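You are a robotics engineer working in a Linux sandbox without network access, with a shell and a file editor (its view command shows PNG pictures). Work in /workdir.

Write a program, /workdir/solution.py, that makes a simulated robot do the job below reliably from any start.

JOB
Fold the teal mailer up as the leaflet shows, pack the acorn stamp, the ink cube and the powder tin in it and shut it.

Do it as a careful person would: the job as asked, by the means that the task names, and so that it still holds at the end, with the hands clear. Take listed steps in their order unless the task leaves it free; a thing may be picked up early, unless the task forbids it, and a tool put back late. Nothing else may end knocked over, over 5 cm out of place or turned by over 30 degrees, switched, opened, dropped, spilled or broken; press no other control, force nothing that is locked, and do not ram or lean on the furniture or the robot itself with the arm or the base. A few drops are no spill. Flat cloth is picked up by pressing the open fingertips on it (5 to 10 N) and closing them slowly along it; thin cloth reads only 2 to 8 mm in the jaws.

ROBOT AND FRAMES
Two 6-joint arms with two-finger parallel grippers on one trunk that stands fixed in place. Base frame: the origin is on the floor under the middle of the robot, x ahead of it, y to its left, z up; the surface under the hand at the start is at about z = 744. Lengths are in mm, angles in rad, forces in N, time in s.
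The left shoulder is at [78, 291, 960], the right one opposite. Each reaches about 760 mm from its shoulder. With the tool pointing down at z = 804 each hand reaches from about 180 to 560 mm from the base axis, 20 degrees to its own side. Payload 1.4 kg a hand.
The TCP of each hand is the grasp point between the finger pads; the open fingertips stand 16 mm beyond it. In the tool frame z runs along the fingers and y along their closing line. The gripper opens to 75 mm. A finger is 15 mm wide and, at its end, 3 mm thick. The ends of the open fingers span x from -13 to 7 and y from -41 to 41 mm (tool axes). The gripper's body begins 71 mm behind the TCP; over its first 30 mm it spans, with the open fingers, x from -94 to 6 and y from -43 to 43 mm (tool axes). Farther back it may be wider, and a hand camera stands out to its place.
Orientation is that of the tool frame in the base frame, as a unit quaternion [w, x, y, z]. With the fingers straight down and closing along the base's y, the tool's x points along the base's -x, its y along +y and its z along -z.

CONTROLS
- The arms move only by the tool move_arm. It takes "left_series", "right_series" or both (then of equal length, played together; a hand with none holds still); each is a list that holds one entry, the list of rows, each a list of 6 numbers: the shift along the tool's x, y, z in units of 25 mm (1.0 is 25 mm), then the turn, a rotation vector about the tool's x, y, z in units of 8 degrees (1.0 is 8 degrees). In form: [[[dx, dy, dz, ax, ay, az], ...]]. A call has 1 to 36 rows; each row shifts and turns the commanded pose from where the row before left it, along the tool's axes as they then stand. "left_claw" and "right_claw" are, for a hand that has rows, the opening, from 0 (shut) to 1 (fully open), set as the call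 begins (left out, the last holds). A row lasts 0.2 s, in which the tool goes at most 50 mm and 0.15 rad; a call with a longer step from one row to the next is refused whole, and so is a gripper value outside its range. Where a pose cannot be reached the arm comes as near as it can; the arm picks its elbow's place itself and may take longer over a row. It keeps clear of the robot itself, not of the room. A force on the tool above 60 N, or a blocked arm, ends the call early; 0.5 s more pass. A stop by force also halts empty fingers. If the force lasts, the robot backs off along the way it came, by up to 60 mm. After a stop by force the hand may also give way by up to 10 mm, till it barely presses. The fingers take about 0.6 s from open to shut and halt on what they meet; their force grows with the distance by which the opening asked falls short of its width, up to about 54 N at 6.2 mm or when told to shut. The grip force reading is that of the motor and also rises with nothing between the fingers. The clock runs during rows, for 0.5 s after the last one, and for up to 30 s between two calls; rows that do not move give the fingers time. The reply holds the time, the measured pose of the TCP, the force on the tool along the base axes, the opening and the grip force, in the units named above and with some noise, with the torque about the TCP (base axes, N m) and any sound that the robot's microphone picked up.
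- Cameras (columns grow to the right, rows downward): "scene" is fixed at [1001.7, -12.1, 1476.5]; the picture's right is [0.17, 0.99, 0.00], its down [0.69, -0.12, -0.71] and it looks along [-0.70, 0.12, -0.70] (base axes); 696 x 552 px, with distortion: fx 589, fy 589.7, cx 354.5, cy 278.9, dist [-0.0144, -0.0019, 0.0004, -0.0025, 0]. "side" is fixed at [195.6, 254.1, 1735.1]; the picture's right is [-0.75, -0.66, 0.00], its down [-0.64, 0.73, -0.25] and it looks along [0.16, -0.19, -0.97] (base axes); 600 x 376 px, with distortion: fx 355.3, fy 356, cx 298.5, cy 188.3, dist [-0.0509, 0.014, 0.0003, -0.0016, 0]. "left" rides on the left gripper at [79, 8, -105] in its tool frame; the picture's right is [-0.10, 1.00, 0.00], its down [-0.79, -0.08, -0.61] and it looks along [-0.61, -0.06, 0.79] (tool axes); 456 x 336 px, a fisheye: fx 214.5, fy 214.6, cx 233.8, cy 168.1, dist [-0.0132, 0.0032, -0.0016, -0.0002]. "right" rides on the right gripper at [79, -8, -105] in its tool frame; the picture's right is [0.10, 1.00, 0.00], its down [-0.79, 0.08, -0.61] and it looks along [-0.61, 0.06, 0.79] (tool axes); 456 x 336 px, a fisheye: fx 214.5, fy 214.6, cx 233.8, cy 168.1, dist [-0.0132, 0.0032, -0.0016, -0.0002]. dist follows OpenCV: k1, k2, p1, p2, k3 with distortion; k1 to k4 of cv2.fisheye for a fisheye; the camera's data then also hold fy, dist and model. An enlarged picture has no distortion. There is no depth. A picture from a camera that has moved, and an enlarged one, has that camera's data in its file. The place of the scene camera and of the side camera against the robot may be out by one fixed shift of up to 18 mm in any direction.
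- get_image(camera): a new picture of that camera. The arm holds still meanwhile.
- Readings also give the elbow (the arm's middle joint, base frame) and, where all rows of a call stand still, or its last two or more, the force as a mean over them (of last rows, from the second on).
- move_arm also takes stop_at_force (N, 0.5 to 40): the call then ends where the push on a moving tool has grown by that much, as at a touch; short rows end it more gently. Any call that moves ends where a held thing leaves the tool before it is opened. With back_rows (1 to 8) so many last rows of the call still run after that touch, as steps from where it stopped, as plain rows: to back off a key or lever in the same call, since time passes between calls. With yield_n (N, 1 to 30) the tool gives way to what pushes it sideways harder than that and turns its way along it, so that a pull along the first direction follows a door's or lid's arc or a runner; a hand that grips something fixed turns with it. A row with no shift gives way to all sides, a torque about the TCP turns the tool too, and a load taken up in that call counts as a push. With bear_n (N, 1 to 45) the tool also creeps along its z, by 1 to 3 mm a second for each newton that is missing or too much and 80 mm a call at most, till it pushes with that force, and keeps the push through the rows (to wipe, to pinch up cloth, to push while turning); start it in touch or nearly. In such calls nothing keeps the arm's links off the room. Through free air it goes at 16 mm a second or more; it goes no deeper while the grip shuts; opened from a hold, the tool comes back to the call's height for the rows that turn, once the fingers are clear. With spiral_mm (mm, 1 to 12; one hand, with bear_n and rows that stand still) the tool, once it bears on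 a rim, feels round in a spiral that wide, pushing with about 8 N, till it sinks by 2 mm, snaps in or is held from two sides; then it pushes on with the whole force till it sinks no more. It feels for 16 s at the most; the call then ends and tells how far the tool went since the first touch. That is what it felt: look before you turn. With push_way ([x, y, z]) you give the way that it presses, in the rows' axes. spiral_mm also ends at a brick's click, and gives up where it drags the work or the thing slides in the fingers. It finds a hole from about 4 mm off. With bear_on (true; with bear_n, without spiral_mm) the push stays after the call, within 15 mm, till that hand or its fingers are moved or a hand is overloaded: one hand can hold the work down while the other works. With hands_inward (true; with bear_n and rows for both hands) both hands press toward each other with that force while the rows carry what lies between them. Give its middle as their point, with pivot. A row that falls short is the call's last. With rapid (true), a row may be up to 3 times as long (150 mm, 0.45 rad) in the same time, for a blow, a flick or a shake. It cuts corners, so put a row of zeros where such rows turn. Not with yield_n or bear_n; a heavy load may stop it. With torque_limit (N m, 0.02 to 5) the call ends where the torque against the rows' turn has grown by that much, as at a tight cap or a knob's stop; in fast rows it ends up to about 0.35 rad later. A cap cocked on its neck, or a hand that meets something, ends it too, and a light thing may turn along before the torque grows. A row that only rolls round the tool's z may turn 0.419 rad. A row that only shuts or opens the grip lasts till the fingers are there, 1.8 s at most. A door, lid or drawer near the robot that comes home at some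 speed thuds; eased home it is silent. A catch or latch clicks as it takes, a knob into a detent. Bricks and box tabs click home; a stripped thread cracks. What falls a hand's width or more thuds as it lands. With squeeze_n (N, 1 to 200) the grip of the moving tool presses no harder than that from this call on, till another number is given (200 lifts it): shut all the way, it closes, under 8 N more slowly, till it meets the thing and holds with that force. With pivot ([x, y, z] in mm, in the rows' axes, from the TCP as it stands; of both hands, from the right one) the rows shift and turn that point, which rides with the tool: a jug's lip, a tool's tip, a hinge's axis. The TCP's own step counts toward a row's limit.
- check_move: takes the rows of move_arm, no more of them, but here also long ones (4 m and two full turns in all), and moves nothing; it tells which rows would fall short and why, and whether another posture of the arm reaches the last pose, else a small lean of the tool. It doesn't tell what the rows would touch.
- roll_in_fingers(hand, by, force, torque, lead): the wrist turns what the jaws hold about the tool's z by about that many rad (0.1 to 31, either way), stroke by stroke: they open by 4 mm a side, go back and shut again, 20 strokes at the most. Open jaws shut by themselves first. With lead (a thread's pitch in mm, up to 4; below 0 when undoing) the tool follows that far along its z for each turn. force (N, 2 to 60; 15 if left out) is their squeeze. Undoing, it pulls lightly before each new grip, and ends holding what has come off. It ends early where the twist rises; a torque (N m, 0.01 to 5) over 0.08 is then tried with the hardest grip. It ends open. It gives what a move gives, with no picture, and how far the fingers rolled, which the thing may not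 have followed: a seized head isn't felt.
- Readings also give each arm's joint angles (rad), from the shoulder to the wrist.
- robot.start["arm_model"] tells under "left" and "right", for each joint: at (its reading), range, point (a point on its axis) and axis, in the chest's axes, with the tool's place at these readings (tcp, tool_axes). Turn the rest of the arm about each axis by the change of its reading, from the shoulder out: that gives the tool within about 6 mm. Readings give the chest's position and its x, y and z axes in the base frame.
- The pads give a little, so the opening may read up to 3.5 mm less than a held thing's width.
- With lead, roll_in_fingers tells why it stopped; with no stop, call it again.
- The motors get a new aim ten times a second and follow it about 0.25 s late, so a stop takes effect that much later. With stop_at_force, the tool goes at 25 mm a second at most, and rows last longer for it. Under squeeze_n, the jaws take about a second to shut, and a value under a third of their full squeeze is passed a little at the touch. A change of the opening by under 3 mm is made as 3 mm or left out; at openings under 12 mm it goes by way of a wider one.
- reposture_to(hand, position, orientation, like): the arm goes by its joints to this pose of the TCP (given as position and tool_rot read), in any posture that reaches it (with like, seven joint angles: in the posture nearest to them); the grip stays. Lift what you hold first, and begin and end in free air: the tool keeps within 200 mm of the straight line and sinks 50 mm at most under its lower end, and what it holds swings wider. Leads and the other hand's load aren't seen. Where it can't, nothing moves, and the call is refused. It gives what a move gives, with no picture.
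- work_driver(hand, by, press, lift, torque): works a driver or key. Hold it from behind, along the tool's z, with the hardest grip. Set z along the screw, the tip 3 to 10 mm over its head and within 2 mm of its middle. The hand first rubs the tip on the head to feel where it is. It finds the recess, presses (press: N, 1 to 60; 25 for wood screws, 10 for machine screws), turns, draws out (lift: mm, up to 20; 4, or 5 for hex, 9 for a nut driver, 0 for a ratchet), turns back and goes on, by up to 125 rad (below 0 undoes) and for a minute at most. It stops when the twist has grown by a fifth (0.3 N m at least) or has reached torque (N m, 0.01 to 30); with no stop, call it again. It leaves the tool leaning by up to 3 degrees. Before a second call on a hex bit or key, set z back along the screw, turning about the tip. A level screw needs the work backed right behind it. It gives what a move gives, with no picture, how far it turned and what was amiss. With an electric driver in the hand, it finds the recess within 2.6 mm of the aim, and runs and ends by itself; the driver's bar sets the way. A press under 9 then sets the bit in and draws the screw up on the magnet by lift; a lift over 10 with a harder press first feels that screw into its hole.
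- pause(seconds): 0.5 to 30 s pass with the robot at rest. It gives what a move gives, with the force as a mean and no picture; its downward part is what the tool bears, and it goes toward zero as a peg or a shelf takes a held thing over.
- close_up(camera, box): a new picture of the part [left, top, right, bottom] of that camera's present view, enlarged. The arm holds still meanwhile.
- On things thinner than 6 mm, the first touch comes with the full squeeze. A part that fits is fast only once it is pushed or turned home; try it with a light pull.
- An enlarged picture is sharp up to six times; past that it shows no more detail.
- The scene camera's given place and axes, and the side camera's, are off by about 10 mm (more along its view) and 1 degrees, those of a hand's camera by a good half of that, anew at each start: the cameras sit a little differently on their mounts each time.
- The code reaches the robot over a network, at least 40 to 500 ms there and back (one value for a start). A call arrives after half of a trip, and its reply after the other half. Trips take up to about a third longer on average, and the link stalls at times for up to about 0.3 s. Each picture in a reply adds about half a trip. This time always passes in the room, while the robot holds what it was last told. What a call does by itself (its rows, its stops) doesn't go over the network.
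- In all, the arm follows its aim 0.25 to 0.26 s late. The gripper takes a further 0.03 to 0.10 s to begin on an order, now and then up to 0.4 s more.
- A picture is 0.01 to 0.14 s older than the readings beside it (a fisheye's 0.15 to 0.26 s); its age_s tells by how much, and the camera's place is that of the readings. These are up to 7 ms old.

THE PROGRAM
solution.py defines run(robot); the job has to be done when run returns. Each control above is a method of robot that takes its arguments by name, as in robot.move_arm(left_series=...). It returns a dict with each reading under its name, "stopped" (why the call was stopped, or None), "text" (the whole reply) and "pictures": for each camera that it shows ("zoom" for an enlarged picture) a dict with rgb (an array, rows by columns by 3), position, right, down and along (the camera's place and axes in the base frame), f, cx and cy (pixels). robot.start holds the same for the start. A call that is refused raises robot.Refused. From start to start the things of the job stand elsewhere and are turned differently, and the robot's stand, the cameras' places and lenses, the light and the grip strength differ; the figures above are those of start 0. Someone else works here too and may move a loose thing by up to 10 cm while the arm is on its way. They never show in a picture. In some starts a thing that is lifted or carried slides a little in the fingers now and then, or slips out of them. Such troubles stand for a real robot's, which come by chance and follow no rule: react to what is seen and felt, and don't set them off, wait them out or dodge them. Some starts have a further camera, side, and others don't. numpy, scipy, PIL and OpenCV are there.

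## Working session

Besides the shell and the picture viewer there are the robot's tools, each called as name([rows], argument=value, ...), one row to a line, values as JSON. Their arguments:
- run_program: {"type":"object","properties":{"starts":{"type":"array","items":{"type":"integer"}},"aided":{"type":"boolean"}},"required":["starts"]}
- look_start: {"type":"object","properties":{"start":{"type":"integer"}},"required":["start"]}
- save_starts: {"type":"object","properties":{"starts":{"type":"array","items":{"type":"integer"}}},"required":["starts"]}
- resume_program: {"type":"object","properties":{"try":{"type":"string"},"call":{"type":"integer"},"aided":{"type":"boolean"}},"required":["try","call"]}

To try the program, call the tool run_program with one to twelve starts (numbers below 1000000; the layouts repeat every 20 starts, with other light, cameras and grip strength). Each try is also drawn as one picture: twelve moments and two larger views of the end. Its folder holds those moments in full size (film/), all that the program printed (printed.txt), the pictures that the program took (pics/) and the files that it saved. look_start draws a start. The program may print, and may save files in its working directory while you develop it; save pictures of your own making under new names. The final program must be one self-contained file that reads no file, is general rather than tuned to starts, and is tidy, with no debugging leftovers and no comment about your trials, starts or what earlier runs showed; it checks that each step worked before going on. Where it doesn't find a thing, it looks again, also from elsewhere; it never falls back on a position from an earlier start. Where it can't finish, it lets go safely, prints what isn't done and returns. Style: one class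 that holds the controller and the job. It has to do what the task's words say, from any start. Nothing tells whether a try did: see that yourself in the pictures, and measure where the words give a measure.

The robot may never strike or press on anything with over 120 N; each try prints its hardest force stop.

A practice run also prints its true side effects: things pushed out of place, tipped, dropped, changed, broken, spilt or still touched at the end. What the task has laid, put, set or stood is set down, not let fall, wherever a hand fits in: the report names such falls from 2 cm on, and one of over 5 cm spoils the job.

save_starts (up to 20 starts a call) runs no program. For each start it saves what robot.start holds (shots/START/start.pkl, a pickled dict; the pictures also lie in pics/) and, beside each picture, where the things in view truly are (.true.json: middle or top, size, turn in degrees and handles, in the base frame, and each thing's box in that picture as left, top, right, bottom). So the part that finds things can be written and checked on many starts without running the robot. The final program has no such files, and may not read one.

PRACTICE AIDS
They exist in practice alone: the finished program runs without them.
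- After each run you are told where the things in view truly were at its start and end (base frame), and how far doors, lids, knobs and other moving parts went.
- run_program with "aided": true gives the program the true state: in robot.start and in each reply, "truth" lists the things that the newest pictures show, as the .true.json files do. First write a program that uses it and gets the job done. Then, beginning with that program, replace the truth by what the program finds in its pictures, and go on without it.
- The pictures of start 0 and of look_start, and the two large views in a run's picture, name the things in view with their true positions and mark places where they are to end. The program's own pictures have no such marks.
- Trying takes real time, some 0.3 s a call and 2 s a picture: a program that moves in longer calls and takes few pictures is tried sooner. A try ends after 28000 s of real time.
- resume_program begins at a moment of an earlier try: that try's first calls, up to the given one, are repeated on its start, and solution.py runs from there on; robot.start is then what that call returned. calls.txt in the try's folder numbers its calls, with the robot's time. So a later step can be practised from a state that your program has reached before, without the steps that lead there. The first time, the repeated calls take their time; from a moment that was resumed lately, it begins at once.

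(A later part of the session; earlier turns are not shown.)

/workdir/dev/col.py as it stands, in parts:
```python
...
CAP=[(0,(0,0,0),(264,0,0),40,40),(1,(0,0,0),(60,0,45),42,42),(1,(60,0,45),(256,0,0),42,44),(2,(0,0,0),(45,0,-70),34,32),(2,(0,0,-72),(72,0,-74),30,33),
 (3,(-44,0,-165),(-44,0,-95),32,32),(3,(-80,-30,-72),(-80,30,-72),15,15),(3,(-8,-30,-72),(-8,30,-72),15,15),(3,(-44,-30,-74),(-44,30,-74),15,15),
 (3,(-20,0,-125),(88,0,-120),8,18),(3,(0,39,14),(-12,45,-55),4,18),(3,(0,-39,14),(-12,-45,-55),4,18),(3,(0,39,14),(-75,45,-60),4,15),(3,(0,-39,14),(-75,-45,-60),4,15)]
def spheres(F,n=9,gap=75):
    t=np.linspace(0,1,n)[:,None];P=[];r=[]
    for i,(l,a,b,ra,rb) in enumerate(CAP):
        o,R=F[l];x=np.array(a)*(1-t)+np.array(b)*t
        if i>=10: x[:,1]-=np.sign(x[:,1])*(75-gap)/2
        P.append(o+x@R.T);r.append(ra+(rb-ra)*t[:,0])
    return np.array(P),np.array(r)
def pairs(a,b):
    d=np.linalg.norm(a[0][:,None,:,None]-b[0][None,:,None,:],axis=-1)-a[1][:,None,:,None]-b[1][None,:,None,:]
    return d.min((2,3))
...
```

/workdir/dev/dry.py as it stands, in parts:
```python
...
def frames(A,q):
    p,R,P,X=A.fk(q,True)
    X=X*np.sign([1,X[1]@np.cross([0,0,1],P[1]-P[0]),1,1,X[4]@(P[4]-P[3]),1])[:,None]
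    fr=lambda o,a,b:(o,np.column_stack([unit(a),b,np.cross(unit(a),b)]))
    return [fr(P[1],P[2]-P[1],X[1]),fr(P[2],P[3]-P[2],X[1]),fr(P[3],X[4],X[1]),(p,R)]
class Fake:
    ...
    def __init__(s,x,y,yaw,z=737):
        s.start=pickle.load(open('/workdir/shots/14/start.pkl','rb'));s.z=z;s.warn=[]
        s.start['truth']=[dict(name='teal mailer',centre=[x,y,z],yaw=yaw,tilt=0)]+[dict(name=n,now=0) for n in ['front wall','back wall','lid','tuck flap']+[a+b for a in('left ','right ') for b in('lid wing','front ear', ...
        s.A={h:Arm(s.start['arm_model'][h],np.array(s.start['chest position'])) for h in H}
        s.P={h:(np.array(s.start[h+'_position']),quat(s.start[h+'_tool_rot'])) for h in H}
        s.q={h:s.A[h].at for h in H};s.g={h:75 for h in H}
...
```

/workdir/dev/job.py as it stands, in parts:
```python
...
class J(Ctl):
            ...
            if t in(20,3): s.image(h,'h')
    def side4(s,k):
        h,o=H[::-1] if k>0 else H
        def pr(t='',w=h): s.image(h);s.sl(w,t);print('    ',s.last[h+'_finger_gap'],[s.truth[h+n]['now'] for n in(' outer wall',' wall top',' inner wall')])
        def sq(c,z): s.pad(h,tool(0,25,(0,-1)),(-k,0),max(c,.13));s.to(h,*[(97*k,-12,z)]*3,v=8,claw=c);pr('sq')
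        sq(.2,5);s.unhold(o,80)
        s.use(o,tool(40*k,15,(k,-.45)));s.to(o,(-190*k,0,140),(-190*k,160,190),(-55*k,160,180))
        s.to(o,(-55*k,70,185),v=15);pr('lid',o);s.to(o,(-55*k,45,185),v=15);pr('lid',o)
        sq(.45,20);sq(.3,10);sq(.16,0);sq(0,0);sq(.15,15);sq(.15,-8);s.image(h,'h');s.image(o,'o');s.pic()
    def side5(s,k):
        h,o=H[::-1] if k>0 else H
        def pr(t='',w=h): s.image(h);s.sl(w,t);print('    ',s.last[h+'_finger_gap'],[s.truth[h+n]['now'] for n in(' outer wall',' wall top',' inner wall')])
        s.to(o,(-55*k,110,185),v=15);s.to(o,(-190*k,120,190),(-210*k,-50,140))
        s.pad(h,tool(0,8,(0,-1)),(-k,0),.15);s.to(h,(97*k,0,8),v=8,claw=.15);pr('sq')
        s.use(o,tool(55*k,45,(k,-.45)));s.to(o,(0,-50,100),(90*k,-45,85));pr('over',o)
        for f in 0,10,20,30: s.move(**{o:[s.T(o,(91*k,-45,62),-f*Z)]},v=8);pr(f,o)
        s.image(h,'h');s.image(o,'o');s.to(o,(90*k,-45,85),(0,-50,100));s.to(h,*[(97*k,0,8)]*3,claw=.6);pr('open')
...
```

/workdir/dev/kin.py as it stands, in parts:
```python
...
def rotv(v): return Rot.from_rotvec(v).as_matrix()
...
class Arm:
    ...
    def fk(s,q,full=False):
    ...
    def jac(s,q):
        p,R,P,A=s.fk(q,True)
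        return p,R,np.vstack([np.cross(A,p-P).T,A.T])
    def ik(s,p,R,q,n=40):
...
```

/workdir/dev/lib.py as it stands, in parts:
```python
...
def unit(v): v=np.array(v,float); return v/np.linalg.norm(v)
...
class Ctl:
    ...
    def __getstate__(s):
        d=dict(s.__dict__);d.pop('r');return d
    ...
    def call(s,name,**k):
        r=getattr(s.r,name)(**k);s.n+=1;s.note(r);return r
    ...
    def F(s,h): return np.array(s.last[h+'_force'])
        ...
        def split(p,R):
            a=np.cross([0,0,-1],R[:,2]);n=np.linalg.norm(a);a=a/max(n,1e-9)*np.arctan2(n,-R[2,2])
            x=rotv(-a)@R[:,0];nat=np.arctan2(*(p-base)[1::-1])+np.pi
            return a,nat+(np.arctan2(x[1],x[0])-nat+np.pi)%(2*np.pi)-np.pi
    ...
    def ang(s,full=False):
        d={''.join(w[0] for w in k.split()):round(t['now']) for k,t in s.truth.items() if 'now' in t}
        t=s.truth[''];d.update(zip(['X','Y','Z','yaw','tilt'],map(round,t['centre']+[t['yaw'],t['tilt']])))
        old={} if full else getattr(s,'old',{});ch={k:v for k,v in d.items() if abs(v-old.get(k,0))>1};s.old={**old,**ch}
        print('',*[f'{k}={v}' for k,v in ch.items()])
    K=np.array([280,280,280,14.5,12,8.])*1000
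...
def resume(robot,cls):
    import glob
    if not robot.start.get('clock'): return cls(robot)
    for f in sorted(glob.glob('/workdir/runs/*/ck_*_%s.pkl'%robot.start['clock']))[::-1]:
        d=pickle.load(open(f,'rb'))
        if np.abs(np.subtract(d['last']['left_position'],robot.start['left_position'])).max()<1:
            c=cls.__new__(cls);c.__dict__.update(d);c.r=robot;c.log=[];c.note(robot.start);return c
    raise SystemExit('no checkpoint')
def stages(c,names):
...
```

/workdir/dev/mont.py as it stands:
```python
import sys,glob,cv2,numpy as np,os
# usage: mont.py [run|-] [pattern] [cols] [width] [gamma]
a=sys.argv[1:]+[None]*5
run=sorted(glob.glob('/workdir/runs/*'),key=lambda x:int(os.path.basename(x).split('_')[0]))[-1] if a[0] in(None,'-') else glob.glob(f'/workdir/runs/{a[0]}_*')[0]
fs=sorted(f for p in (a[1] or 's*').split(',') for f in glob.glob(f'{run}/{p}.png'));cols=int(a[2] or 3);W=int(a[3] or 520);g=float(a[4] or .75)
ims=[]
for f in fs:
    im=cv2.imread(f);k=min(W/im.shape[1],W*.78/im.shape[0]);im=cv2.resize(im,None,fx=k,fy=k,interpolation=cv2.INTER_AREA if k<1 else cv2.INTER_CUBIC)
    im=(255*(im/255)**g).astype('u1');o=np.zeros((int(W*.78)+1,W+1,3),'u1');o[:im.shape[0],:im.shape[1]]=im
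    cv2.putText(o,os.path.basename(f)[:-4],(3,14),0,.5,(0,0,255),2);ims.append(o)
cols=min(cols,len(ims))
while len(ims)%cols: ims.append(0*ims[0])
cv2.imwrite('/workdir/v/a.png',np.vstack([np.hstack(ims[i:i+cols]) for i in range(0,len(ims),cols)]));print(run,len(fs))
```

```bash
cd /workdir/dev && sed -i 's/tool(55\*k,45,(k,-.45))/tool(55*k,28,(k,-.45))/' job.py && python dry.py 374,121,-84
```

```text
## 374,121,-84
side4:129 unhold:27  arm 15 (6, 4)
side5:139  table 1
```

resume_program(try="041_start14", call=156, aided=true)

```text
start 14: the program ran to its end; ended at 349 s after 45 calls; force stops 3, the hardest at 74 N; side effects: so mailer right side is still touched; so mailer right inner is still touched; picture: runs/042_start14/film.png
truly, at the start (base frame, mm): teal mailer middle [374.0, 121.0, 737.0], turned -84.0 degrees; acorn stamp middle [485.0, -214.0, 753.0], turned 34.0 degrees; teal mailer inside top [378.0, 121.0, 738.0], turned -84.0 degrees; ink cube middle [522.0, -275.0, 751.0], turned 20.0 degrees; powder tin middle [549.0, -341.0, 752.0], turned 38.0 degrees; teal mailer front wall middle [292.0, 112.0, 737.0], turned to 0.0 degrees (shut 90.0, open 0.0); teal mailer right front ear middle [305.0, -3.0, 737.0], turned to -0.0 degrees (shut 90.0, open 0.0); teal mailer right outer wall middle [387.0, -3.0, 737.0], turned to -0.0 degrees (shut 90.0, open 0.0); teal mailer back wall middle [457.0, 130.0, 737.0], turned to -0.0 degrees (shut 90.0, open 0.0); teal mailer right wall top middle [390.0, -36.0, 737.0], turned to 0.0 degrees (shut 90.0, open 0.0); teal mailer left front ear middle [280.0, 228.0, 737.0], turned to -0.0 degrees (shut 90.0, open 0.0); teal mailer left outer wall middle [361.0, 245.0, 737.0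], turned to -0.0 degrees (shut 90.0, open 0.0); teal mailer right back ear middle [467.0, 14.0, 737.0], turned to 0.0 degrees (shut 90.0, open 0.0); teal mailer right inner wall middle [394.0, -67.0, 737.0], turned to 0.0 degrees (shut 90.0, open 0.0); teal mailer left wall top middle [357.0, 277.0, 737.0], turned to 0.0 degrees (shut 90.0, open 0.0); teal mailer left back ear middle [443.0, 245.0, 737.0], turned to 0.0 degrees (shut 90.0, open 0.0)
truly, at the end (base frame, mm): teal mailer middle [451.0, 62.0, 743.0], turned -77.0 degrees; acorn stamp middle [485.0, -214.0, 753.0], turned 34.0 degrees; teal mailer inside top [455.0, 63.0, 744.0], turned -77.0 degrees; ink cube middle [522.0, -275.0, 751.0], turned 20.0 degrees; powder tin middle [549.0, -341.0, 752.0], turned 38.0 degrees; teal mailer right inner wall middle [468.0, -12.0, 784.0], turned to 100.6 degrees (shut 90.0, open 0.0); teal mailer right front ear middle [440.0, -34.0, 777.0], turned to 89.3 degrees (shut 90.0, open 0.0); teal mailer right outer wall middle [472.0, -31.0, 776.0], turned to 88.6 degrees (shut 90.0, open 0.0); teal mailer right wall top middle [472.0, -27.0, 807.0], turned to 49.2 degrees (shut 90.0, open 0.0); teal mailer right back ear middle [506.0, -19.0, 777.0], turned to 89.1 degrees (shut 90.0, open 0.0); teal mailer front wall middle [397.0, 51.0, 773.0], turned to 86.4 degrees (shut 90.0, open 0.0); teal mailer back wall middle [509.0, 76.0, 770.0], turned to 79.8 degrees (shut 90.0, open 0.0); teal mailer left front ear middle [399.0, 148.0, 768.0], turned to 85.8 degrees (shut 90.0, open 0.0); teal mailer right lid wing middle [545.0, -15.0, 856.0], turned to 39.7 degrees (shut 90.0, open 0.0); teal mailer lid middle [535.0, 85.0, 845.0], turned to -12.6 degrees (shut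 90.0, open 0.0); teal mailer left outer wall middle [423.0, 184.0, 738.0], turned to 2.5 degrees (shut 90.0, open 0.0)
truly, parts that move: teal mailer front wall turns from 90 (shut) to 0 (open) degrees: 0 at the start, 0 to 91.5 on the way, 86.4 at the end; teal mailer right front ear turns from 90 (shut) to 0 (open) degrees: -0 at the start, -0 to 90 on the way, 89.3 at the end; teal mailer right outer wall turns from 90 (shut) to 0 (open) degrees: -0 at the start, -0 to 90.5 on the way, 88.6 at the end; teal mailer back wall turns from 90 (shut) to 0 (open) degrees: -0 at the start, -0 to 80.6 on the way, 79.8 at the end; teal mailer right wall top turns from 90 (shut) to 0 (open) degrees: 0 at the start, 0 to 68.6 on the way, 49.2 at the end; teal mailer left front ear turns from 90 (shut) to 0 (open) degrees: -0 at the start, -0 to 86.3 on the way, 85.8 at the end; teal mailer left outer wall turns from 90 (shut) to 0 (open) degrees: -0 at the start, -0 to 7.3 on the way, 2.5 at the end; teal mailer right back ear turns from 90 (shut) to 0 (open) degrees: 0 at the start, 0 to 92.4 on the way, 89.1 at the end
== side4:1 from call 156
  sq 94 0 15 F 3 -3 14 |  rwt=48 rlw=70
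     16.7 [90.2, 47.8, 121.6]
  lid -55 70 184 F -1 -1 -2 |  bw=80 rwt=53 riw=120 l=-15
     15.0 [90.3, 53.3, 119.7]
  lid -55 45 185 F 0 3 -1 | 
     15.0 [90.3, 53.5, 119.6]
  sq 95 2 29 F 0 1 -1 |  rwt=50 riw=103 l=-10 rlw=59 X=373 Z=743 tilt=4
     34.0 [88.6, 50.0, 103.2]
  sq 93 4 22 F 1 -1 2 |  rwt=52 riw=114 rlw=62 Y=124 Z=740 yaw=-81 tilt=2
     21.5 [89.7, 52.1, 113.7]
  sq 91 5 15 F 0 -2 5 |  rwt=56 riw=121 rlw=66 Y=127 Z=737 tilt=0
     12.3 [90.4, 55.7, 120.7]
  sq 91 6 15 F -2 0 6 |  rwt=58 l=-12 rlw=72 X=378 yaw=-84
     8.4 [90.5, 57.5, 121.9]
  sq 94 3 25 F 0 0 -2 |  rwt=56 l=-10 rlw=64 X=376 Y=122 Z=743 tilt=3
     11.8 [90.4, 55.8, 120.4]
  sq 96 6 8 F 2 -3 7 |  l=-12 rlw=70 Z=739
     12.0 [90.4, 56.9, 120.0]
 fw=85 rfe=90 row=90 bw=80 rwt=57 lfe=86 rbe=90 riw=120 lbe=82 l=-12 rlw=70 X=377 Y=121 Z=739 yaw=-83 tilt=2
== side5:1 from call 181
  sq 96 13 23 F 5 -5 6 |  rlw=68 X=381 Z=756 tilt=21
     11.8 [90.4, 58.1, 119.4]
  over 60 -44 58 F -5 -4 7 |  fw=90 rwt=60 l=-20 rlw=50 X=426 Y=90 Z=748 yaw=-74 tilt=7
     14.4 [90.4, 59.6, 119.9]
  0 70 -33 59 F -8 -9 11 |  l=-24 rlw=60 X=439 Y=78 yaw=-77
     13.7 [90.4, 59.8, 119.7]
  10 77 -24 57 F -5 -5 12 |  l=-26 rlw=66 X=447 Y=71 yaw=-79
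     13.9 [90.4, 60.1, 119.5]
  20 71 -36 36 F -17 -22 46 |  low=7
     13.7 [90.4, 60.0, 119.5]
  30 65 -40 21 F -8 -15 42 |  fw=92
     13.5 [90.4, 60.0, 119.5]
  open 156 68 31 F 0 0 -1 |  fw=86 rwt=49 low=2 riw=101 l=-13 rlw=40 X=451 Y=62 Z=743 yaw=-77 tilt=3
     45.4 [88.6, 49.2, 100.6]
 fw=86 rfe=89 row=89 bw=80 rwt=49 lfe=86 low=2 rbe=89 riw=101 lbe=82 l=-13 rlw=40 X=451 Y=62 Z=743 yaw=-77 tilt=3
== end at call 201
```

```bash
cd /workdir; python dev/mont.py 040 'film/0[0-5]*' 3 620 .9
```

```text
/workdir/runs/040_start14 6
```

View /workdir/v/a.png

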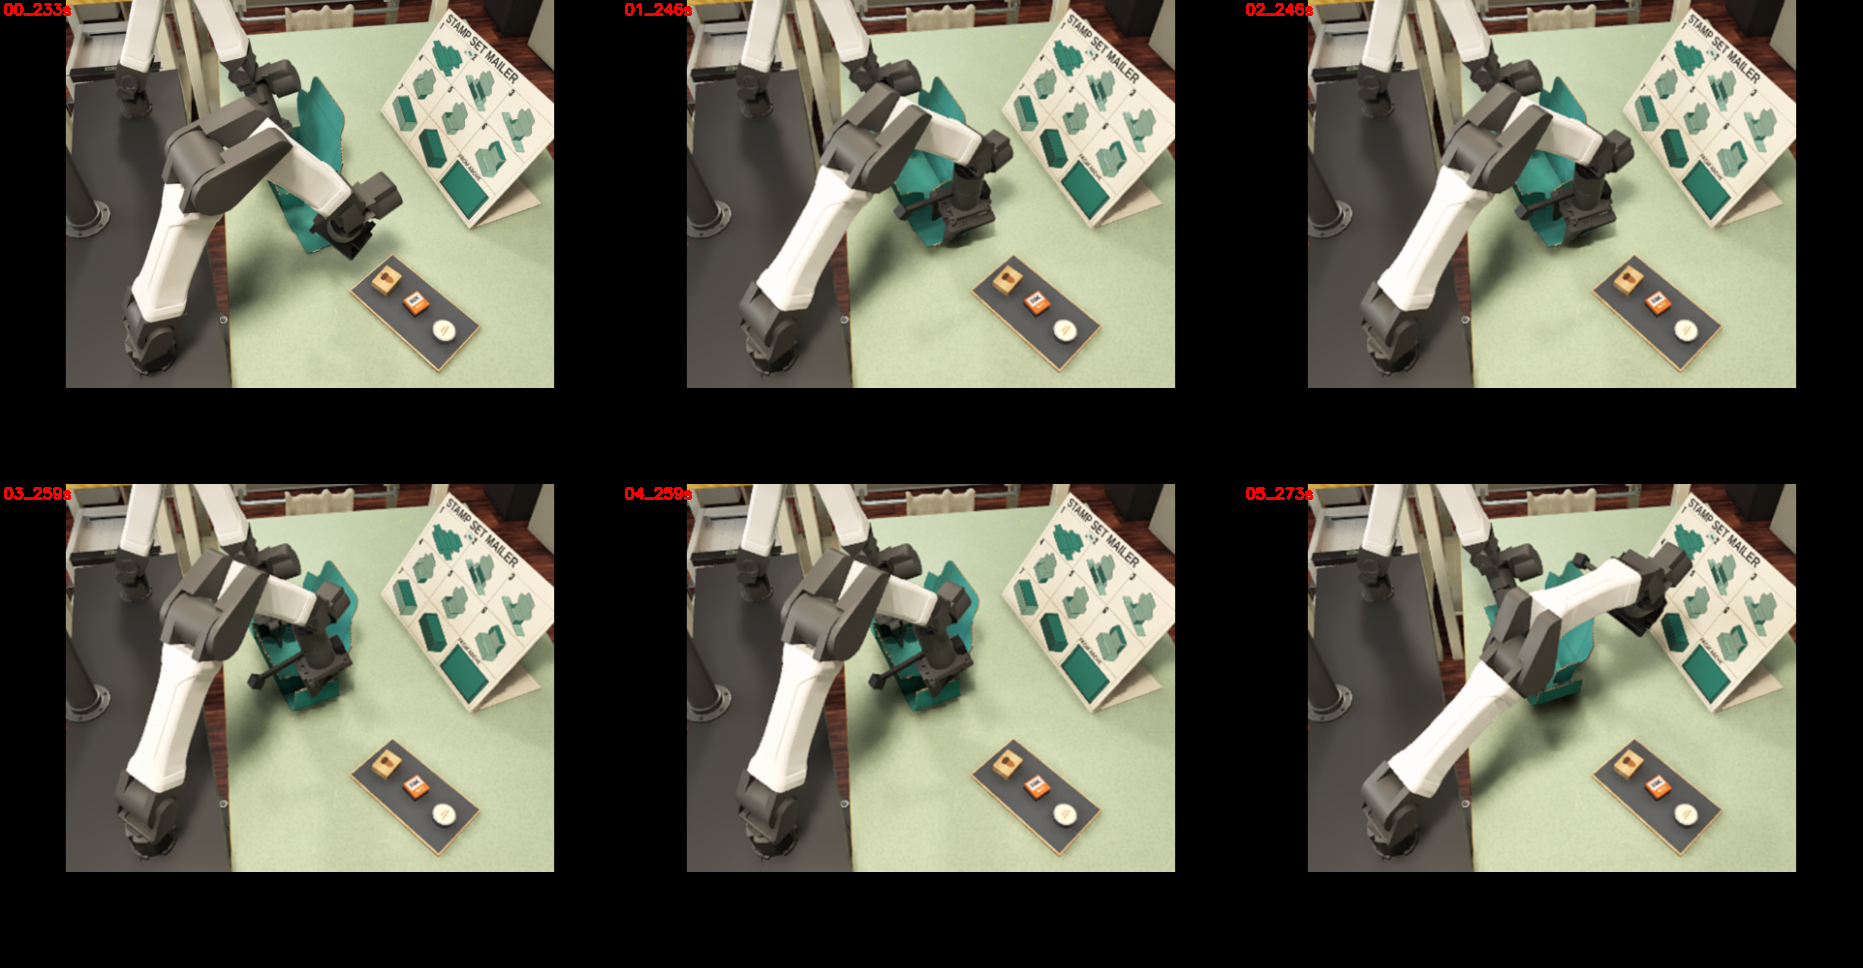

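```bash
cd /workdir/dev && cat col.py; python -c "
import mujoco;print(mujoco.__version__)
import pickle;s=pickle.load(open('../shots/14/start.pkl','rb'));print(s['arm_model']['right']);print(s.keys())"; MUJOCO_GL=osmesa python -c "
import mujoco
m=mujoco.MjModel.from_xml_string('<mujoco/>');r=mujoco.Renderer(m);print('ok')" 2>&1 | tail -1; MUJOCO_GL=egl python -c "
import mujoco
m=mujoco.MjModel.from_xml_string('<mujoco/>');r=mujoco.Renderer(m);print('ok')" 2>&1 | tail -1; ls; nproc; free -g | head -2
```

```text
import numpy as np
# link, end a, end b, radius a, radius b
CAP=[(0,(0,0,0),(264,0,0),40,40),(1,(0,0,0),(60,0,45),42,42),(1,(60,0,45),(256,0,0),42,44),(2,(0,0,0),(45,0,-70),34,32),(2,(0,0,-72),(72,0,-74),30,33),
 (3,(-44,0,-165),(-44,0,-95),32,32),(3,(-80,-30,-72),(-80,30,-72),15,15),(3,(-8,-30,-72),(-8,30,-72),15,15),(3,(-44,-30,-74),(-44,30,-74),15,15),
 (3,(-20,0,-125),(88,0,-120),8,18),(3,(0,39,14),(-12,45,-55),4,18),(3,(0,-39,14),(-12,-45,-55),4,18),(3,(0,39,14),(-75,45,-60),4,15),(3,(0,-39,14),(-75,-45,-60),4,15)]
def spheres(F,n=9,gap=75):
    t=np.linspace(0,1,n)[:,None];P=[];r=[]
    for i,(l,a,b,ra,rb) in enumerate(CAP):
        o,R=F[l];x=np.array(a)*(1-t)+np.array(b)*t
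        if i>=10: x[:,1]-=np.sign(x[:,1])*(75-gap)/2
        P.append(o+x@R.T);r.append(ra+(rb-ra)*t[:,0])
    return np.array(P),np.array(r)
def pairs(a,b):
    d=np.linalg.norm(a[0][:,None,:,None]-b[0][None,:,None,:],axis=-1)-a[1][:,None,:,None]-b[1][None,:,None,:]
    return d.min((2,3))
if __name__=='__main__':
    import pickle,collections
    D,B,OK=pickle.load(open('/workdir/v/col.pkl','rb'));g=collections.defaultdict(list)
    for F in D:
        d=pairs(spheres(F['left']),spheres(F['right']));g[tuple(sorted(map(int,np.unravel_index(d.argmin(),d.shape))))].append(round(d.min()))
    for k in sorted(g): print(k,sorted(g[k]))
    print('ok',sorted(round(pairs(spheres(F['left']),spheres(F['right'])).min()) for F in OK))
    from scipy.optimize import least_squares
    S=[spheres(list(F.values())[0]) for F in B]
    def res(v): return [(np.hypot(np.maximum(P[3:,:,0]-v[0],0),np.maximum(np.abs(P[3:,:,2]-v[1])-25,0))-r[3:]).min()-20 for P,r in S]
    v=least_squares(res,[130,860],loss='soft_l1',f_scale=3);print(v.x,np.sort(np.round(v.fun)))
3.10.0
{'at': [-0.78243, 0.42324, 0.0, 1.43431, 1.27776, 1.5783, -0.77894], 'range': [[-2.58309, 3.01942], [-1.53589, 2.05949], [0.0, 0.0], [0.03491, 3.05433], [-1.53589, 1.53589], [0.03491, 3.10669], [-2.05949, 2.05949]], 'point': [[60.0, -300.0, -40.9], [74.2, -314.1, 0.0], [74.2, -314.1, 0.0], [151.1, -390.5, 240.7], [329.8, -568.2, 229.0], [358.1, -596.4, 155.2], [330.1, -568.9, 119.7]], 'axis': [[0.0, 0.0, 1.0], [0.705, 0.7092, 0.0], [0.0, 0.0, 0.0], [0.705, 0.7092, 0.0], [0.705, 0.7092, 0.0], [-0.7092, 0.705, -0.0062], [-0.0009, -0.0098, -1.0]], 'slides': [False, False, False, False, False, False, False], 'tcp': [285.9, -570.0, -11.3], 'tool_axes': [[-1.0, 0.0035, 0.0009], [0.0035, 0.9999, -0.0098], [-0.0009, -0.0098, -1.0]]}
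dict_keys(['stopped', 'text', 'clock', 'left_position', 'left_tool_rot', 'left_force', 'left_ft_torque', 'left_finger_gap', 'left_finger_force', 'left_joint angles', 'left_elbow', 'right_position', 'right_tool_rot', 'right_force', 'right_ft_torque', 'right_finger_gap', 'right_finger_force', 'right_joint angles', 'right_elbow', 'chest position', 'chest axes', 'pictures', 'arm_model'])
AttributeError: 'NoneType' object has no attribute 'glGetError'
AttributeError: 'NoneType' object has no attribute 'eglQueryString'
__pycache__
col.py
dry.py
e1.py
exp.py
fit2.py
fitcol.py
job.py
job_old1.py
kin.py
l
lib.py
mont.py
reach.py
rect.py
rg.py
stiff.py
t_needle.py
top.py
2
               total        used        free      shared  buff/cache   available
Mem:               3           0           3           0           0           3
```

View /workdir/v/blank.png

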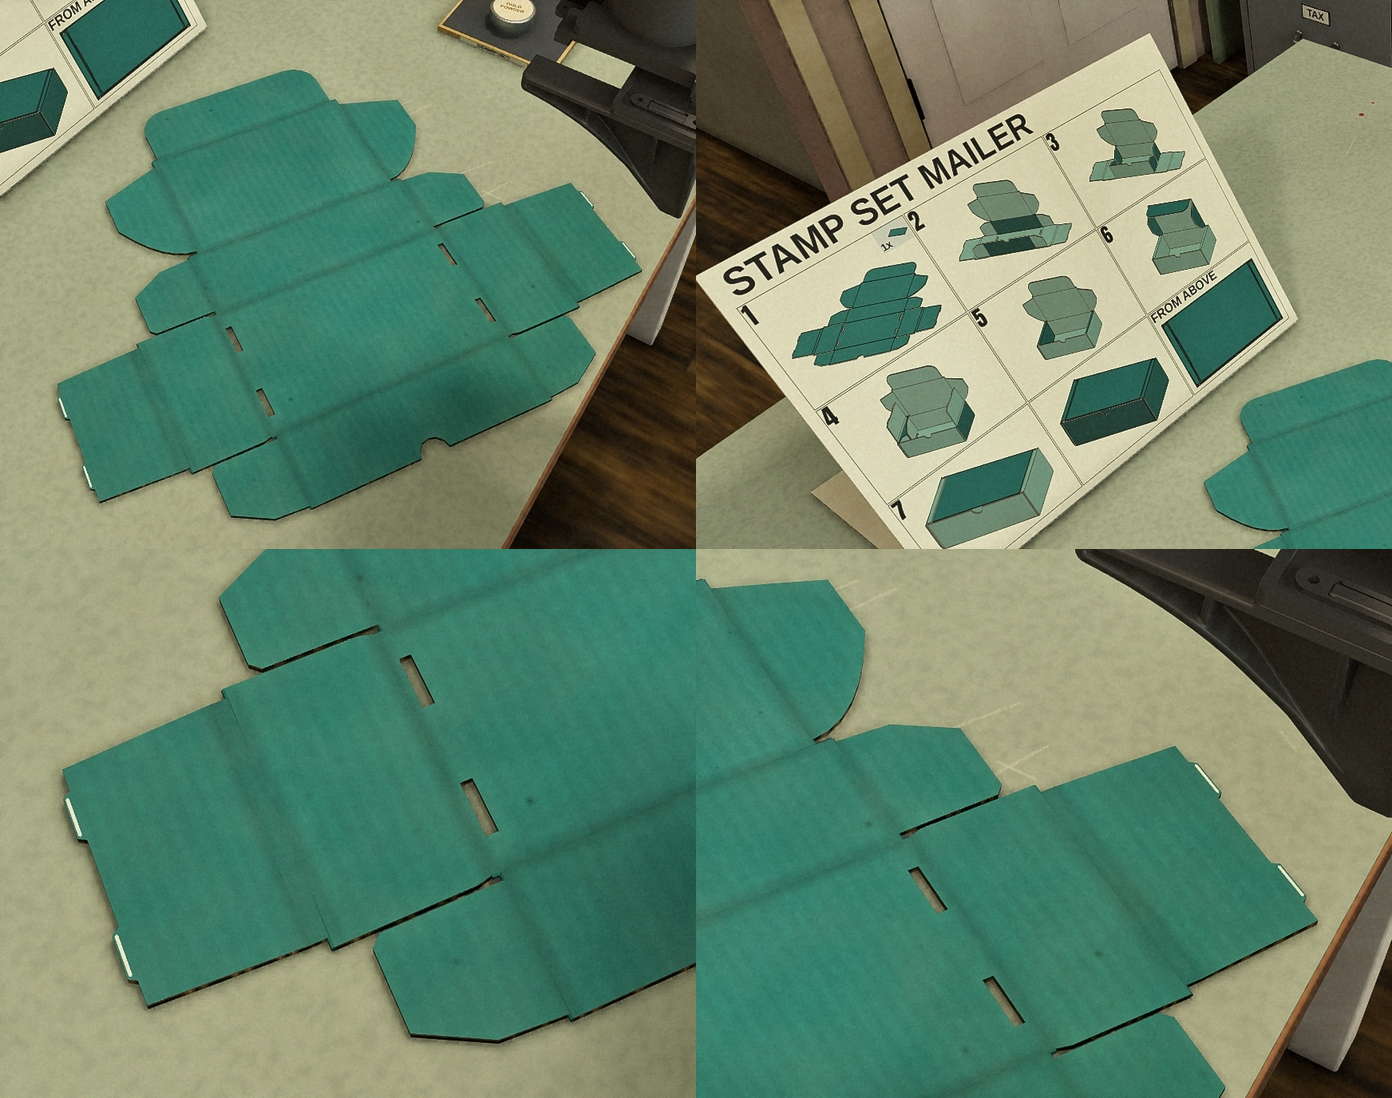

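```bash
cd /workdir/dev && cat > sim.py <<'E'
"""offline MuJoCo replica. usage: sim.py [-p x,y,yaw] [-f stage] [-t stage] [-q]   (exp.run is played; -f resumes before that stage)"""
import sys,mujoco,time,io,contextlib,glob
from lib import *
import col,dry
from scipy.spatial import ConvexHull
S=lambda a,k=1e-3:' '.join('%.6g'%x for x in np.ravel(a)*k)
def rect(a,b,c,d): return [(a,c),(b,c),(b,d),(a,d)]
def panels():
    P={'':(None,None,None,0,[rect(-87.3,87.3,-54,54)]+[rect(87.3*k,95.7*k,*y) for k in(-1,1) for y in((-54,-40),(-17,17),(40,54))]+[rect(92*k,95.7*k,-40,40) for k in(-1,1)])}
    P['front wall']=('',(0,-54),(-1,0),187,[rect(-93.7,93.7,-111.5,-54)])
    P['back wall']=('',(0,54),(1,0),187,[rect(-93.7,93.7,54,112)])
    P['lid']=('back wall',(0,112),(1,0),171,[rect(-85.5,85.5,112,217)])
    P['tuck flap']=('lid',(0,217),(1,0),161,[[(-80.5,217),(80.5,217),(80.5,248),(74,263.5),(58.5,270),(-58.5,270),(-74,263.5),(-80.5,248)]])
    for n,k in('left ',-1),('right ',1):
        m=lambda p,j=1:[(k*x,j*y) for x,y in p]
        P[n+'lid wing']=('lid',(84.4*k,0),(0,-k),96,[m([(84.4,210),(134,194),(134,160),(120,136),(100,119),(84.4,114)])])
        for w,j in('front',-1),('back',1): P[n+w+' ear']=(w+' wall',(92.4*k,0),(0,-k),53,[m([(92.4,57),(143,60),(143,94),(118,108),(92.4,110)],j)])
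        P[n+'outer wall']=('',(95.7*k,0),(0,-k),111,[m(rect(95.7,154,-55.5,55.5))])
        P[n+'wall top']=(n+'outer wall',(154*k,0),(0,-k),118,[m(rect(154,160.6,-51,51))])
        P[n+'inner wall']=(n+'wall top',(160.6*k,0),(0,-k),102,[m([(160.6,-51),(217,-48.5),(217,48.5),(160.6,51)]),m(rect(217,220.3,20,38)),m(rect(217,220.3,-38,-20))])
    return P
PAN=panels()
def mesh(A,pts): A.append(f'<mesh name="m{len(A)}" vertex="{S(pts)}"/>');return f'type="mesh" mesh="m{len(A)-1}"'
def build(arms,x,y,yaw,z,items):
    A=[];act=[];eq=[]
    def pan(n):
        par,o,ax,L,polys=PAN[n];s=f'<body name="p{n}"'+(f' pos="{S([x,y,z+.1])}" euler="0 0 {yaw}"><freejoint/>' if par is None else f'><joint name="{n}" pos="{S([*o,0])}" axis="{S([*ax,0],1)}" armature="2e-5" damping="{L*2e-5}" frictionloss="{L*.135e-3}" solreffriction=".004 1" solimpfriction=".99 .99 .001" stiffness="1" range="-120 178"/>')
        for i,p in enumerate(polys):
            t=.9 if 'inner' in n and i else 1.5
            s+=f'<geom name="{"".join(w[0] for w in n.split()) or "floor"}{"tab" if t<1 else ""}#{i}" {mesh(A,[(*q,h) for q in p for h in(-t,t)])} density="180" friction=".45" contype="1" conaffinity="15"/>'
        return s+''.join(pan(c) for c in PAN if PAN[c][0]==n)+'</body>'
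    W=pan('')
    for h,bit in zip(H,(2,4)):
        a=arms[h];F=dry.frames(a,a.at);cc=f'contype="{bit}" conaffinity="{14-bit}" mass="0"';c=h[0].upper()
        for j in range(6):
            W+=f'<body gravcomp="1"><inertial pos="{S(a.pt[min(j+1,5)])}" mass="{[.3,1,.7,.4,.3,.5][j]}" diaginertia=".001 .001 .001"/><joint name="{h}{j}" pos="{S(a.pt[j])}" axis="{S(a.ax[j],1)}" damping="{Ctl.K[j]*9e-5}" frictionloss="{[.6,.6,.6,.08,.06,.03][j]}" armature=".003"/>'
            act.append(f'<position joint="{h}{j}" kp="{Ctl.K[j]/1e3}"/>')
            for i,(l,p,q,ra,rb) in enumerate(col.CAP[:5]):
                if l==j-1: W+=f'<geom name="{c}{["upper","elbow","fore","j4","j5"][i]}" type="capsule" size="{(ra+rb)/2e3}" fromto="{S([F[l][0]+F[l][1]@p,F[l][0]+F[l][1]@q])}" {cc} friction=".6"/>'
        W+=f'<body name="{h}" pos="{S(a.tcp)}" quat="{S(np.roll(Rot.from_matrix(a.R0).as_quat(),1),1)}"><geom name="{c}body" type="box" pos="-.044 0 -.08" size=".05 .044 .01" {cc} friction=".6"/><geom name="{c}motor" type="capsule" fromto="-.044 0 -.1 -.044 0 -.165" size=".03" {cc}  friction=".6"/><geom name="{c}cam" type="box" pos=".088 0 -.12" size=".014 .02 .014" {cc} friction=".6"/><geom name="{c}rod" type="capsule" fromto="-.02 0 -.125 .088 0 -.12" size=".006" {cc} friction=".6"/>'
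        for k in 1,-1:
            lv=[(16,-7,0,2.5),(-11,-30,0,7),(-42,-60,1,20),(-56,-94,1,26),(-70,-94,1,27)]
            W+=f'<body gravcomp="1"><inertial pos="0 0 -.03" mass=".06" diaginertia="4e-5 4e-5 4e-5"/><joint name="{h}f{k}" type="slide" axis="0 {k} 0" range="0 .0375" damping="100" armature=".3"/>'
            for i in range(4): W+=f'<geom name="{c}{"pad" if i==0 else "fin"}{"+-"[k<0]}#{i}" {mesh(A,[(xx,k*yy,l[0]) for l in lv[i:i+2] for xx in(l[1],6.7) for yy in l[2:]])} {cc} friction="{1 if i==0 else .7}" condim="4"/>'
            W+='</body>'
        act.append(f'<position joint="{h}f1" kp="35000" forcerange="-100 100"/>');eq.append(f'<joint joint1="{h}f1" joint2="{h}f-1" solref=".004 1" solimp=".999 .999 .001"/>')
        W+='</body>'*7
    for t in items:
        sz=np.array(t['size'])/2;W+=f'<body name="{t["name"]}" pos="{S([*t["centre"][:2],z-1.5+sz[2]])}" euler="0 0 {t["yaw"]}"><freejoint/><geom name="{t["name"].split()[1]}" '+(f'type="cylinder" size="{S(sz[1:])}"' if 'tin' in t['name'] else f'type="box" size="{S(sz)}"')+' mass=".025" friction=".5" contype="8" conaffinity="15"/></body>'
    return mujoco.MjModel.from_xml_string(f'''<mujoco><option timestep=".002" cone="elliptic" impratio="10" integrator="implicitfast"/><default><geom solref=".004 1" solimp=".98 .999 .0005"/></default><asset>{"".join(A)}</asset>
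<worldbody><geom name="table" type="plane" pos="0 0 {(z-1.5)/1e3}" size="1 1 1" friction=".5" contype="8" conaffinity="15"/>{W}</worldbody><equality>{"".join(eq)}</equality><actuator>{"".join(act)}</actuator></mujoco>''')
class Sim:
    Refused=ValueError
    def __init__(s,x,y,yaw,z=737,start=14,verbose=True):
        st=pickle.load(open(f'/workdir/shots/{start}/start.pkl','rb'));s.A={h:Arm(st['arm_model'][h],np.array(st['chest position'])) for h in H};s.verbose=verbose;s.z=z
        s.items=[dict(name='acorn stamp',centre=[485,-214],size=[50,38,20],yaw=34),dict(name='ink cube',centre=[522,-275],size=[36,36,18],yaw=20),dict(name='powder tin',centre=[549,-341],size=[43,43,18],yaw=0)]
        s.m=m=build(s.A,x,y,yaw,z,s.items);s.d=d=mujoco.MjData(m);s.N=list(PAN)[1:]
        s.jid=np.array([m.joint(n).id for n in s.N]);s.qa=m.jnt_qposadr[s.jid];s.L=np.array([PAN[n][3] for n in s.N])
        s.st=dict(rest=np.zeros(16),anchor=np.zeros(16),E=np.full(16,9.),P={h:s.A[h].fk(s.A[h].at) for h in H},q={h:s.A[h].at for h in H},g={h:1. for h in H},gc={h:1. for h in H},lock={h:0 for h in H})
        s.ja={h:[m.joint(f'{h}{j}').qposadr[0] for j in range(6)] for h in H}
        for h in H: d.joint(h+'f1').qpos=d.joint(h+'f-1').qpos=.0375
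        s.gn=[m.geom(i).name.split('#')[0] for i in range(m.ngeom)];s.con={};s.warn=set();s.tick({});s.base=st;s.start=dict(st,**s.rep());s.start['clock']=0;s.nshot=0
    def q(s,h): return s.d.qpos[s.ja[h]]+s.A[h].at
    def force(s,h):
        J=s.A[h].jac(s.q(h))[2];return -np.linalg.solve(J.T,Ctl.K*(s.st['q'][h]-s.q(h))-Ctl.K*.09*s.d.qvel[s.m.joint(h+'0').dofadr[0]:][:6])[:3]
    def tick(s,q1,T=.2):
        m,d,t=s.m,s.d,s.st;q0=dict(t['q']);n=int(round(T/.02));f=np.zeros(6)
        for i in range(n):
            for k,h in enumerate(H):
                if h in q1: t['q'][h]=q0[h]+(q1[h]-q0[h])*(i+1)/n
                t['gc'][h]+=np.clip((t['g'][h] or -.1)-t['gc'][h],-.033,.033)
                d.ctrl[7*k:7*k+6]=t['q'][h]-s.A[h].at;d.ctrl[7*k+6]=.0375*t['gc'][h]
            a=np.degrees(d.qpos[s.qa]);up=.5*(a-9)>np.maximum(t['rest'],0);t['anchor'][up]=.5*(a[up]-9)
            r=np.where(up,t['anchor'],np.minimum(t['rest'],t['anchor']+.5*(a-t['anchor']+9)));t['rest']=r=np.where(r<0,np.maximum(r,np.minimum(0,a-t['E'])),r)
            t['E']=np.maximum(t['E'],np.abs(a-r));m.qpos_spring[s.qa]=np.radians(r);m.jnt_stiffness[s.jid]=1.35e-3*s.L/np.radians(t['E'])*(.85+.15*t['E']/40)
            mujoco.mj_step(m,d,10)
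            if i%3==0:
                for c,(g1,g2) in enumerate(d.contact.geom):
                    a,b=sorted([s.gn[g1],s.gn[g2]])
                    if b=='table' and a[0] not in 'LR' or a=='table': continue
                    mujoco.mj_contactForce(m,d,c,f)
                    if f[0]>.25: s.con[a+'/'+b]=max(s.con.get(a+'/'+b,0),f[0])
    def rep(s,stop=None):
        d=s.d;r=dict(stopped=stop,text='',clock=round(d.time,1))
        for h in H:
            p,R=s.A[h].fk(s.q(h));r.update({h+'_position':p,h+'_tool_rot':np.roll(Rot.from_matrix(R).as_quat(),1),h+'_joint angles':np.insert(s.q(h),2,0),h+'_finger_gap':round(d.joint(h+'f1').qpos[0]*2e3,1),h+'_force':s.force(h),h+'_finger_force':0})
        def thing(n,b): R=b.xmat.reshape(3,3);return dict(name=n,centre=list(b.xpos*1e3),yaw=np.degrees(np.arctan2(R[1,0],R[0,0])),tilt=np.degrees(np.arccos(min(1,R[2,2]))))
        r['truth']=[thing('teal mailer',d.body('p'))]+[dict(name='teal mailer '+n,now=round(a,1)) for n,a in zip(s.N,np.degrees(d.qpos[s.qa]).tolist())]+[dict(thing(t['name'],d.body(t['name'])),size=t['size']) for t in s.items]
        return r
    def move_arm(s,**k):
        hs=[h for h in H if h+'_series' in k];t=s.st;stop=None
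        for h in hs: t['g'][h]=k.get(h+'_claw',t['g'][h])
        for i in range(len(k[hs[0]+'_series'][0])):
            q={}
            for h in hs:
                r=np.array(k[h+'_series'][0][i]);p,R=t['P'][h];t['P'][h]=p+R@r[:3]*25,R@rotv(np.radians(r[3:]*8))
                assert np.linalg.norm(r[:3])<=2 and np.radians(np.linalg.norm(r[3:])*8)<=.15
                q[h],e=s.A[h].ik(*t['P'][h],t['q'][h])
                if e>2: s.warn.add('!IK')
            s.tick(q)
            B={h:col.spheres(dry.frames(s.A[h],t['q'][h]),6,75*t['g'][h]) for h in H};dd=col.pairs(*B.values())[:10,:10]
            if dd.min()<15: s.warn.add('!ARM%d-%d'%np.unravel_index(dd.argmin(),dd.shape))
            for h in hs:
                P,r=B[h]
                if min((np.hypot(np.maximum(P[3:,:,0]-160,0),np.maximum(np.abs(P[3:,:,2]-835)-35,0))-r[3:]).min(),(np.linalg.norm(P[4:,:,:2]-s.A[h].pt[0,:2],axis=-1)-r[4:]).min()-65)<10: s.warn.add('!PLATE')
            if max(np.linalg.norm(s.force(h)) for h in hs)>65:
                stop='force';s.warn.add('!FORCE')
                for h in hs: t['q'][h]=s.q(h);t['P'][h]=s.A[h].fk(s.q(h))
                break
        s.tick({},.5);return s.rep(stop)
    def flush(s):
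        o=' '.join([f'{k}:{v:.0f}' for k,v in s.con.items() if k not in getattr(s,'prev',{}) or v>2*s.prev[k]+3]+sorted(s.warn));s.prev=s.con;s.con={};s.warn=set();return o
    def pause(s,seconds): s.tick({},seconds);return s.rep()
    def get_image(s,**k): return dict(s.rep(),pictures=dict(s.base['pictures'],zoom=s.base['pictures']['scene']))
    close_up=get_image
    def draw(s,az=-60,el=25,W=520,span=520):
        m,d=s.m,s.d;C=d.body('p').xpos*1e3+[0,0,90];R=d.body('p').xmat.reshape(3,3);a=np.arctan2(R[1,0],R[0,0])+np.radians(az);e=np.radians(el)
        n=np.array([np.cos(a)*np.cos(e),np.sin(a)*np.cos(e),np.sin(e)]);u=np.array([-np.sin(a),np.cos(a),0]);B=np.array([u,np.cross(u,n),n])*W/span
        im=np.full((W*4//5,W,3),235,'u1');zb=np.full(im.shape[:2],-1e9);ball=Rot.random(40,1).apply([1,0,0])
        for g in range(1,m.ngeom):
            z=m.geom_size[g];ty=m.geom_type[g];i=m.geom_dataid[g]
            P=m.mesh_vert[m.mesh_vertadr[i]:][:m.mesh_vertnum[i]] if ty==7 else np.array([(a,b,c) for a in(-1,1) for b in(-1,1) for c in(-1,1)])*z if ty==6 else np.vstack([(ball*z[0] if ty==3 else [(z[0]*np.cos(t),z[0]*np.sin(t),0) for t in np.arange(16)*np.pi/8])+np.array([0,0,k*z[1]]) for k in(-1,1)])
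            P=((P@d.geom_xmat[g].reshape(3,3).T+d.geom_xpos[g])*1e3-C)@B.T+[W/2,W*.4,0];hull=ConvexHull(P)
            c=np.array({'L':(90,90,200),'R':(200,130,90)}.get(s.gn[g][0],(130+sum(map(ord,s.gn[g]))*37%90,210,60)))
            for f,q in zip(hull.simplices,hull.equations):
                if q[2]<.02: continue
                lo=np.clip(P[f,:2].min(0),0,[W,W*.8]).astype(int);hi=np.clip(P[f,:2].max(0)+2,0,[W,W*.8]).astype(int)
                if (hi<=lo).any(): continue
                k=np.zeros((hi-lo)[::-1],'u1');cv2.fillConvexPoly(k,np.round((P[f,:2]-lo)*16).astype('i4'),1,shift=4);Y,X=np.nonzero(k);X+=lo[0];Y+=lo[1]
                D=np.clip(-(q[0]*X+q[1]*Y+q[3])/q[2],P[f,2].min(),P[f,2].max());ok=D>zb[Y,X];zb[Y[ok],X[ok]]=D[ok];im[Y[ok],X[ok]]=c*(.55+.45*(q[:3]@unit([.4,-.7,.6])))
        return im
    def shot(s,tag='',views=((-60,25),),**k):
        for v in views: s.nshot+=1;cv2.imwrite(f'/workdir/runs/0_sim/s{s.nshot:03d}_{tag}.png',s.draw(*v,**k))
    def dump(s): return dict(st=s.st,qpos=s.d.qpos.copy(),time=s.d.time)
    def load(s,k): s.st=k['st'];s.d.qpos[:]=k['qpos'];s.d.time=k['time'];s.tick({})
if __name__=='__main__':
    import argparse,importlib
    a=argparse.ArgumentParser();a.add_argument('-p',default='374,121,-84');a.add_argument('-f');a.add_argument('-t');a.add_argument('-m',default='job');a=a.parse_args()
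    job=importlib.import_module(a.m);D='/workdir/runs/0_sim';os.makedirs(D,exist_ok=True);os.chdir(D)
    for f in glob.glob('s*'): os.remove(f)
    r=Sim(*map(float,a.p.split(',')));c=job.J(r);N=job.STAGES;c.save=lambda *a:0;t0=time.time()
    i=N.index(a.f) if a.f else 0
    if i: k,d=pickle.load(open(f'k_{a.p}_{N[i-1]}.pkl','rb'));r.load(k);c.__dict__.update(d)
    for n in N[i:N.index(a.t)+1 if a.t else None]:
        print('==',n);w=n.split(':');getattr(c,w[0])(*map(int,w[1:]));c.call('pause',seconds=.5);c.ang(n==(a.t or N[-1]))
        d=c.__getstate__();d['log']=[];d.pop('save');pickle.dump((r.dump(),d),open(f'k_{a.p}_{n}.pkl','wb'))
    print('clock',c.last['clock'],'real',round(time.time()-t0))
E
python - <<'E'
s=open('lib.py').read()
s=s.replace("print('',*[f'{k}={v}' for k,v in ch.items()])","print('',*[f'{k}={v}' for k,v in ch.items()],'{'+s.r.flush()+'}' if type(s.r).__name__=='Sim' else '')\n    def shot(s,*a,**k):\n        if type(s.r).__name__=='Sim': s.r.shot(*a,**k)")
open('lib.py','w').write(s)
s=open('job.py').read()
a=s.index("    def side4")
s=s[:a]+"""STAGES='front0 front1 front2 back1 back2 ears:-1 ears:1 nudge:1 side1:1 lidup:1 side3:1'.split()
def run(robot): stages(resume(robot,J),STAGES)
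"""
open('job.py','w').write(s)
E
export OMP_NUM_THREADS=1; python sim.py -t back1
```

```text
== front0
  hold 30 85 5 F -1 1 28 |  X=374 Y=121 Z=737 yaw=-84 {Rpad-/bw:22 Rpad+/bw:6}
  push -0.7 -42 -111 -1 F 1 -10 2 |  {Lpad-/table:13 Lpad-/fw:4}
  up -44 -99 56 F 1 -8 -1 |  fw=4 bw=18 X=378 Y=123 Z=754 tilt=18 {}
  up -44 -35 137 F -1 -8 5 |  bw=53 X=399 Y=125 Z=781 tilt=53 {}
  off -45 -44 146 F 0 2 -1 |  fw=0 bw=10 X=376 Y=123 Z=747 tilt=10 {}
 {}
== front1
  14 -46 -121 42 F -2 1 2 |  bw=12 tilt=12 {}
  56 -45 -26 115 F -1 -5 0 |  fw=4 bw=53 X=401 Y=127 Z=781 yaw=-87 tilt=53 {Lpad-/fw:13}
  pinch -40 -15 126 F 2 -10 13 |  fw=8 X=408 Y=125 yaw=-85 tilt=55 {Lpad-/fw:59 Lpad+/fw:51}
  half -41 -41 84 F 0 -3 3 |  fw=56 bw=23 X=390 Z=759 tilt=23 {}
  flat -46 -67 29 F 2 0 3 |  fw=65 bw=21 X=373 Y=129 Z=737 tilt=0 {}
 fw=58 X=375 Z=747 tilt=10 {Lfin+/fw:0}
== front2
  hold 50 35 5 F -1 1 28 |  fw=55 X=370 Z=737 tilt=0 {Rpad+/floor:14 Rpad-/floor:14}
  135 -46 -30 31 F 0 -7 11 |  fw=131 X=374 Y=132 {Lpad-/fw:10 floor/lfe:11 floor/rfe:11 lfe/low:2 rfe/row:2}
  170 -45 -32 31 F -1 -2 9 | force {floor/lfe:245 floor/rfe:245 Lpad-/fw:55 lfe/low:9 rfe/row:9 !FORCE}
  178 -45 -33 30 F -1 -2 9 | force fw=129 {!FORCE}
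  70 -45 -34 29 F -1 -2 9 | force {!FORCE}
  done -44 -71 97 F -1 4 -1 |  fw=68 yaw=-87 {}
 {}
== back1
  hold 49 -19 5 F -3 2 25 |  fw=64 X=376 Y=134 {Rfin+/fw:0}
  100 -101 37 122 F 0 5 0 |  bw=94 l=7 llw=2 {Lfin+/llw:2 Lpad+/llw:2 Lpad-/llw:2}
  40 -99 174 73 F 0 -4 0 |  bw=43 l=0 llw=0 {}
 fw=63 bw=43 X=376 Y=134 Z=737 yaw=-87 {}
clock 88.9 real 8
```

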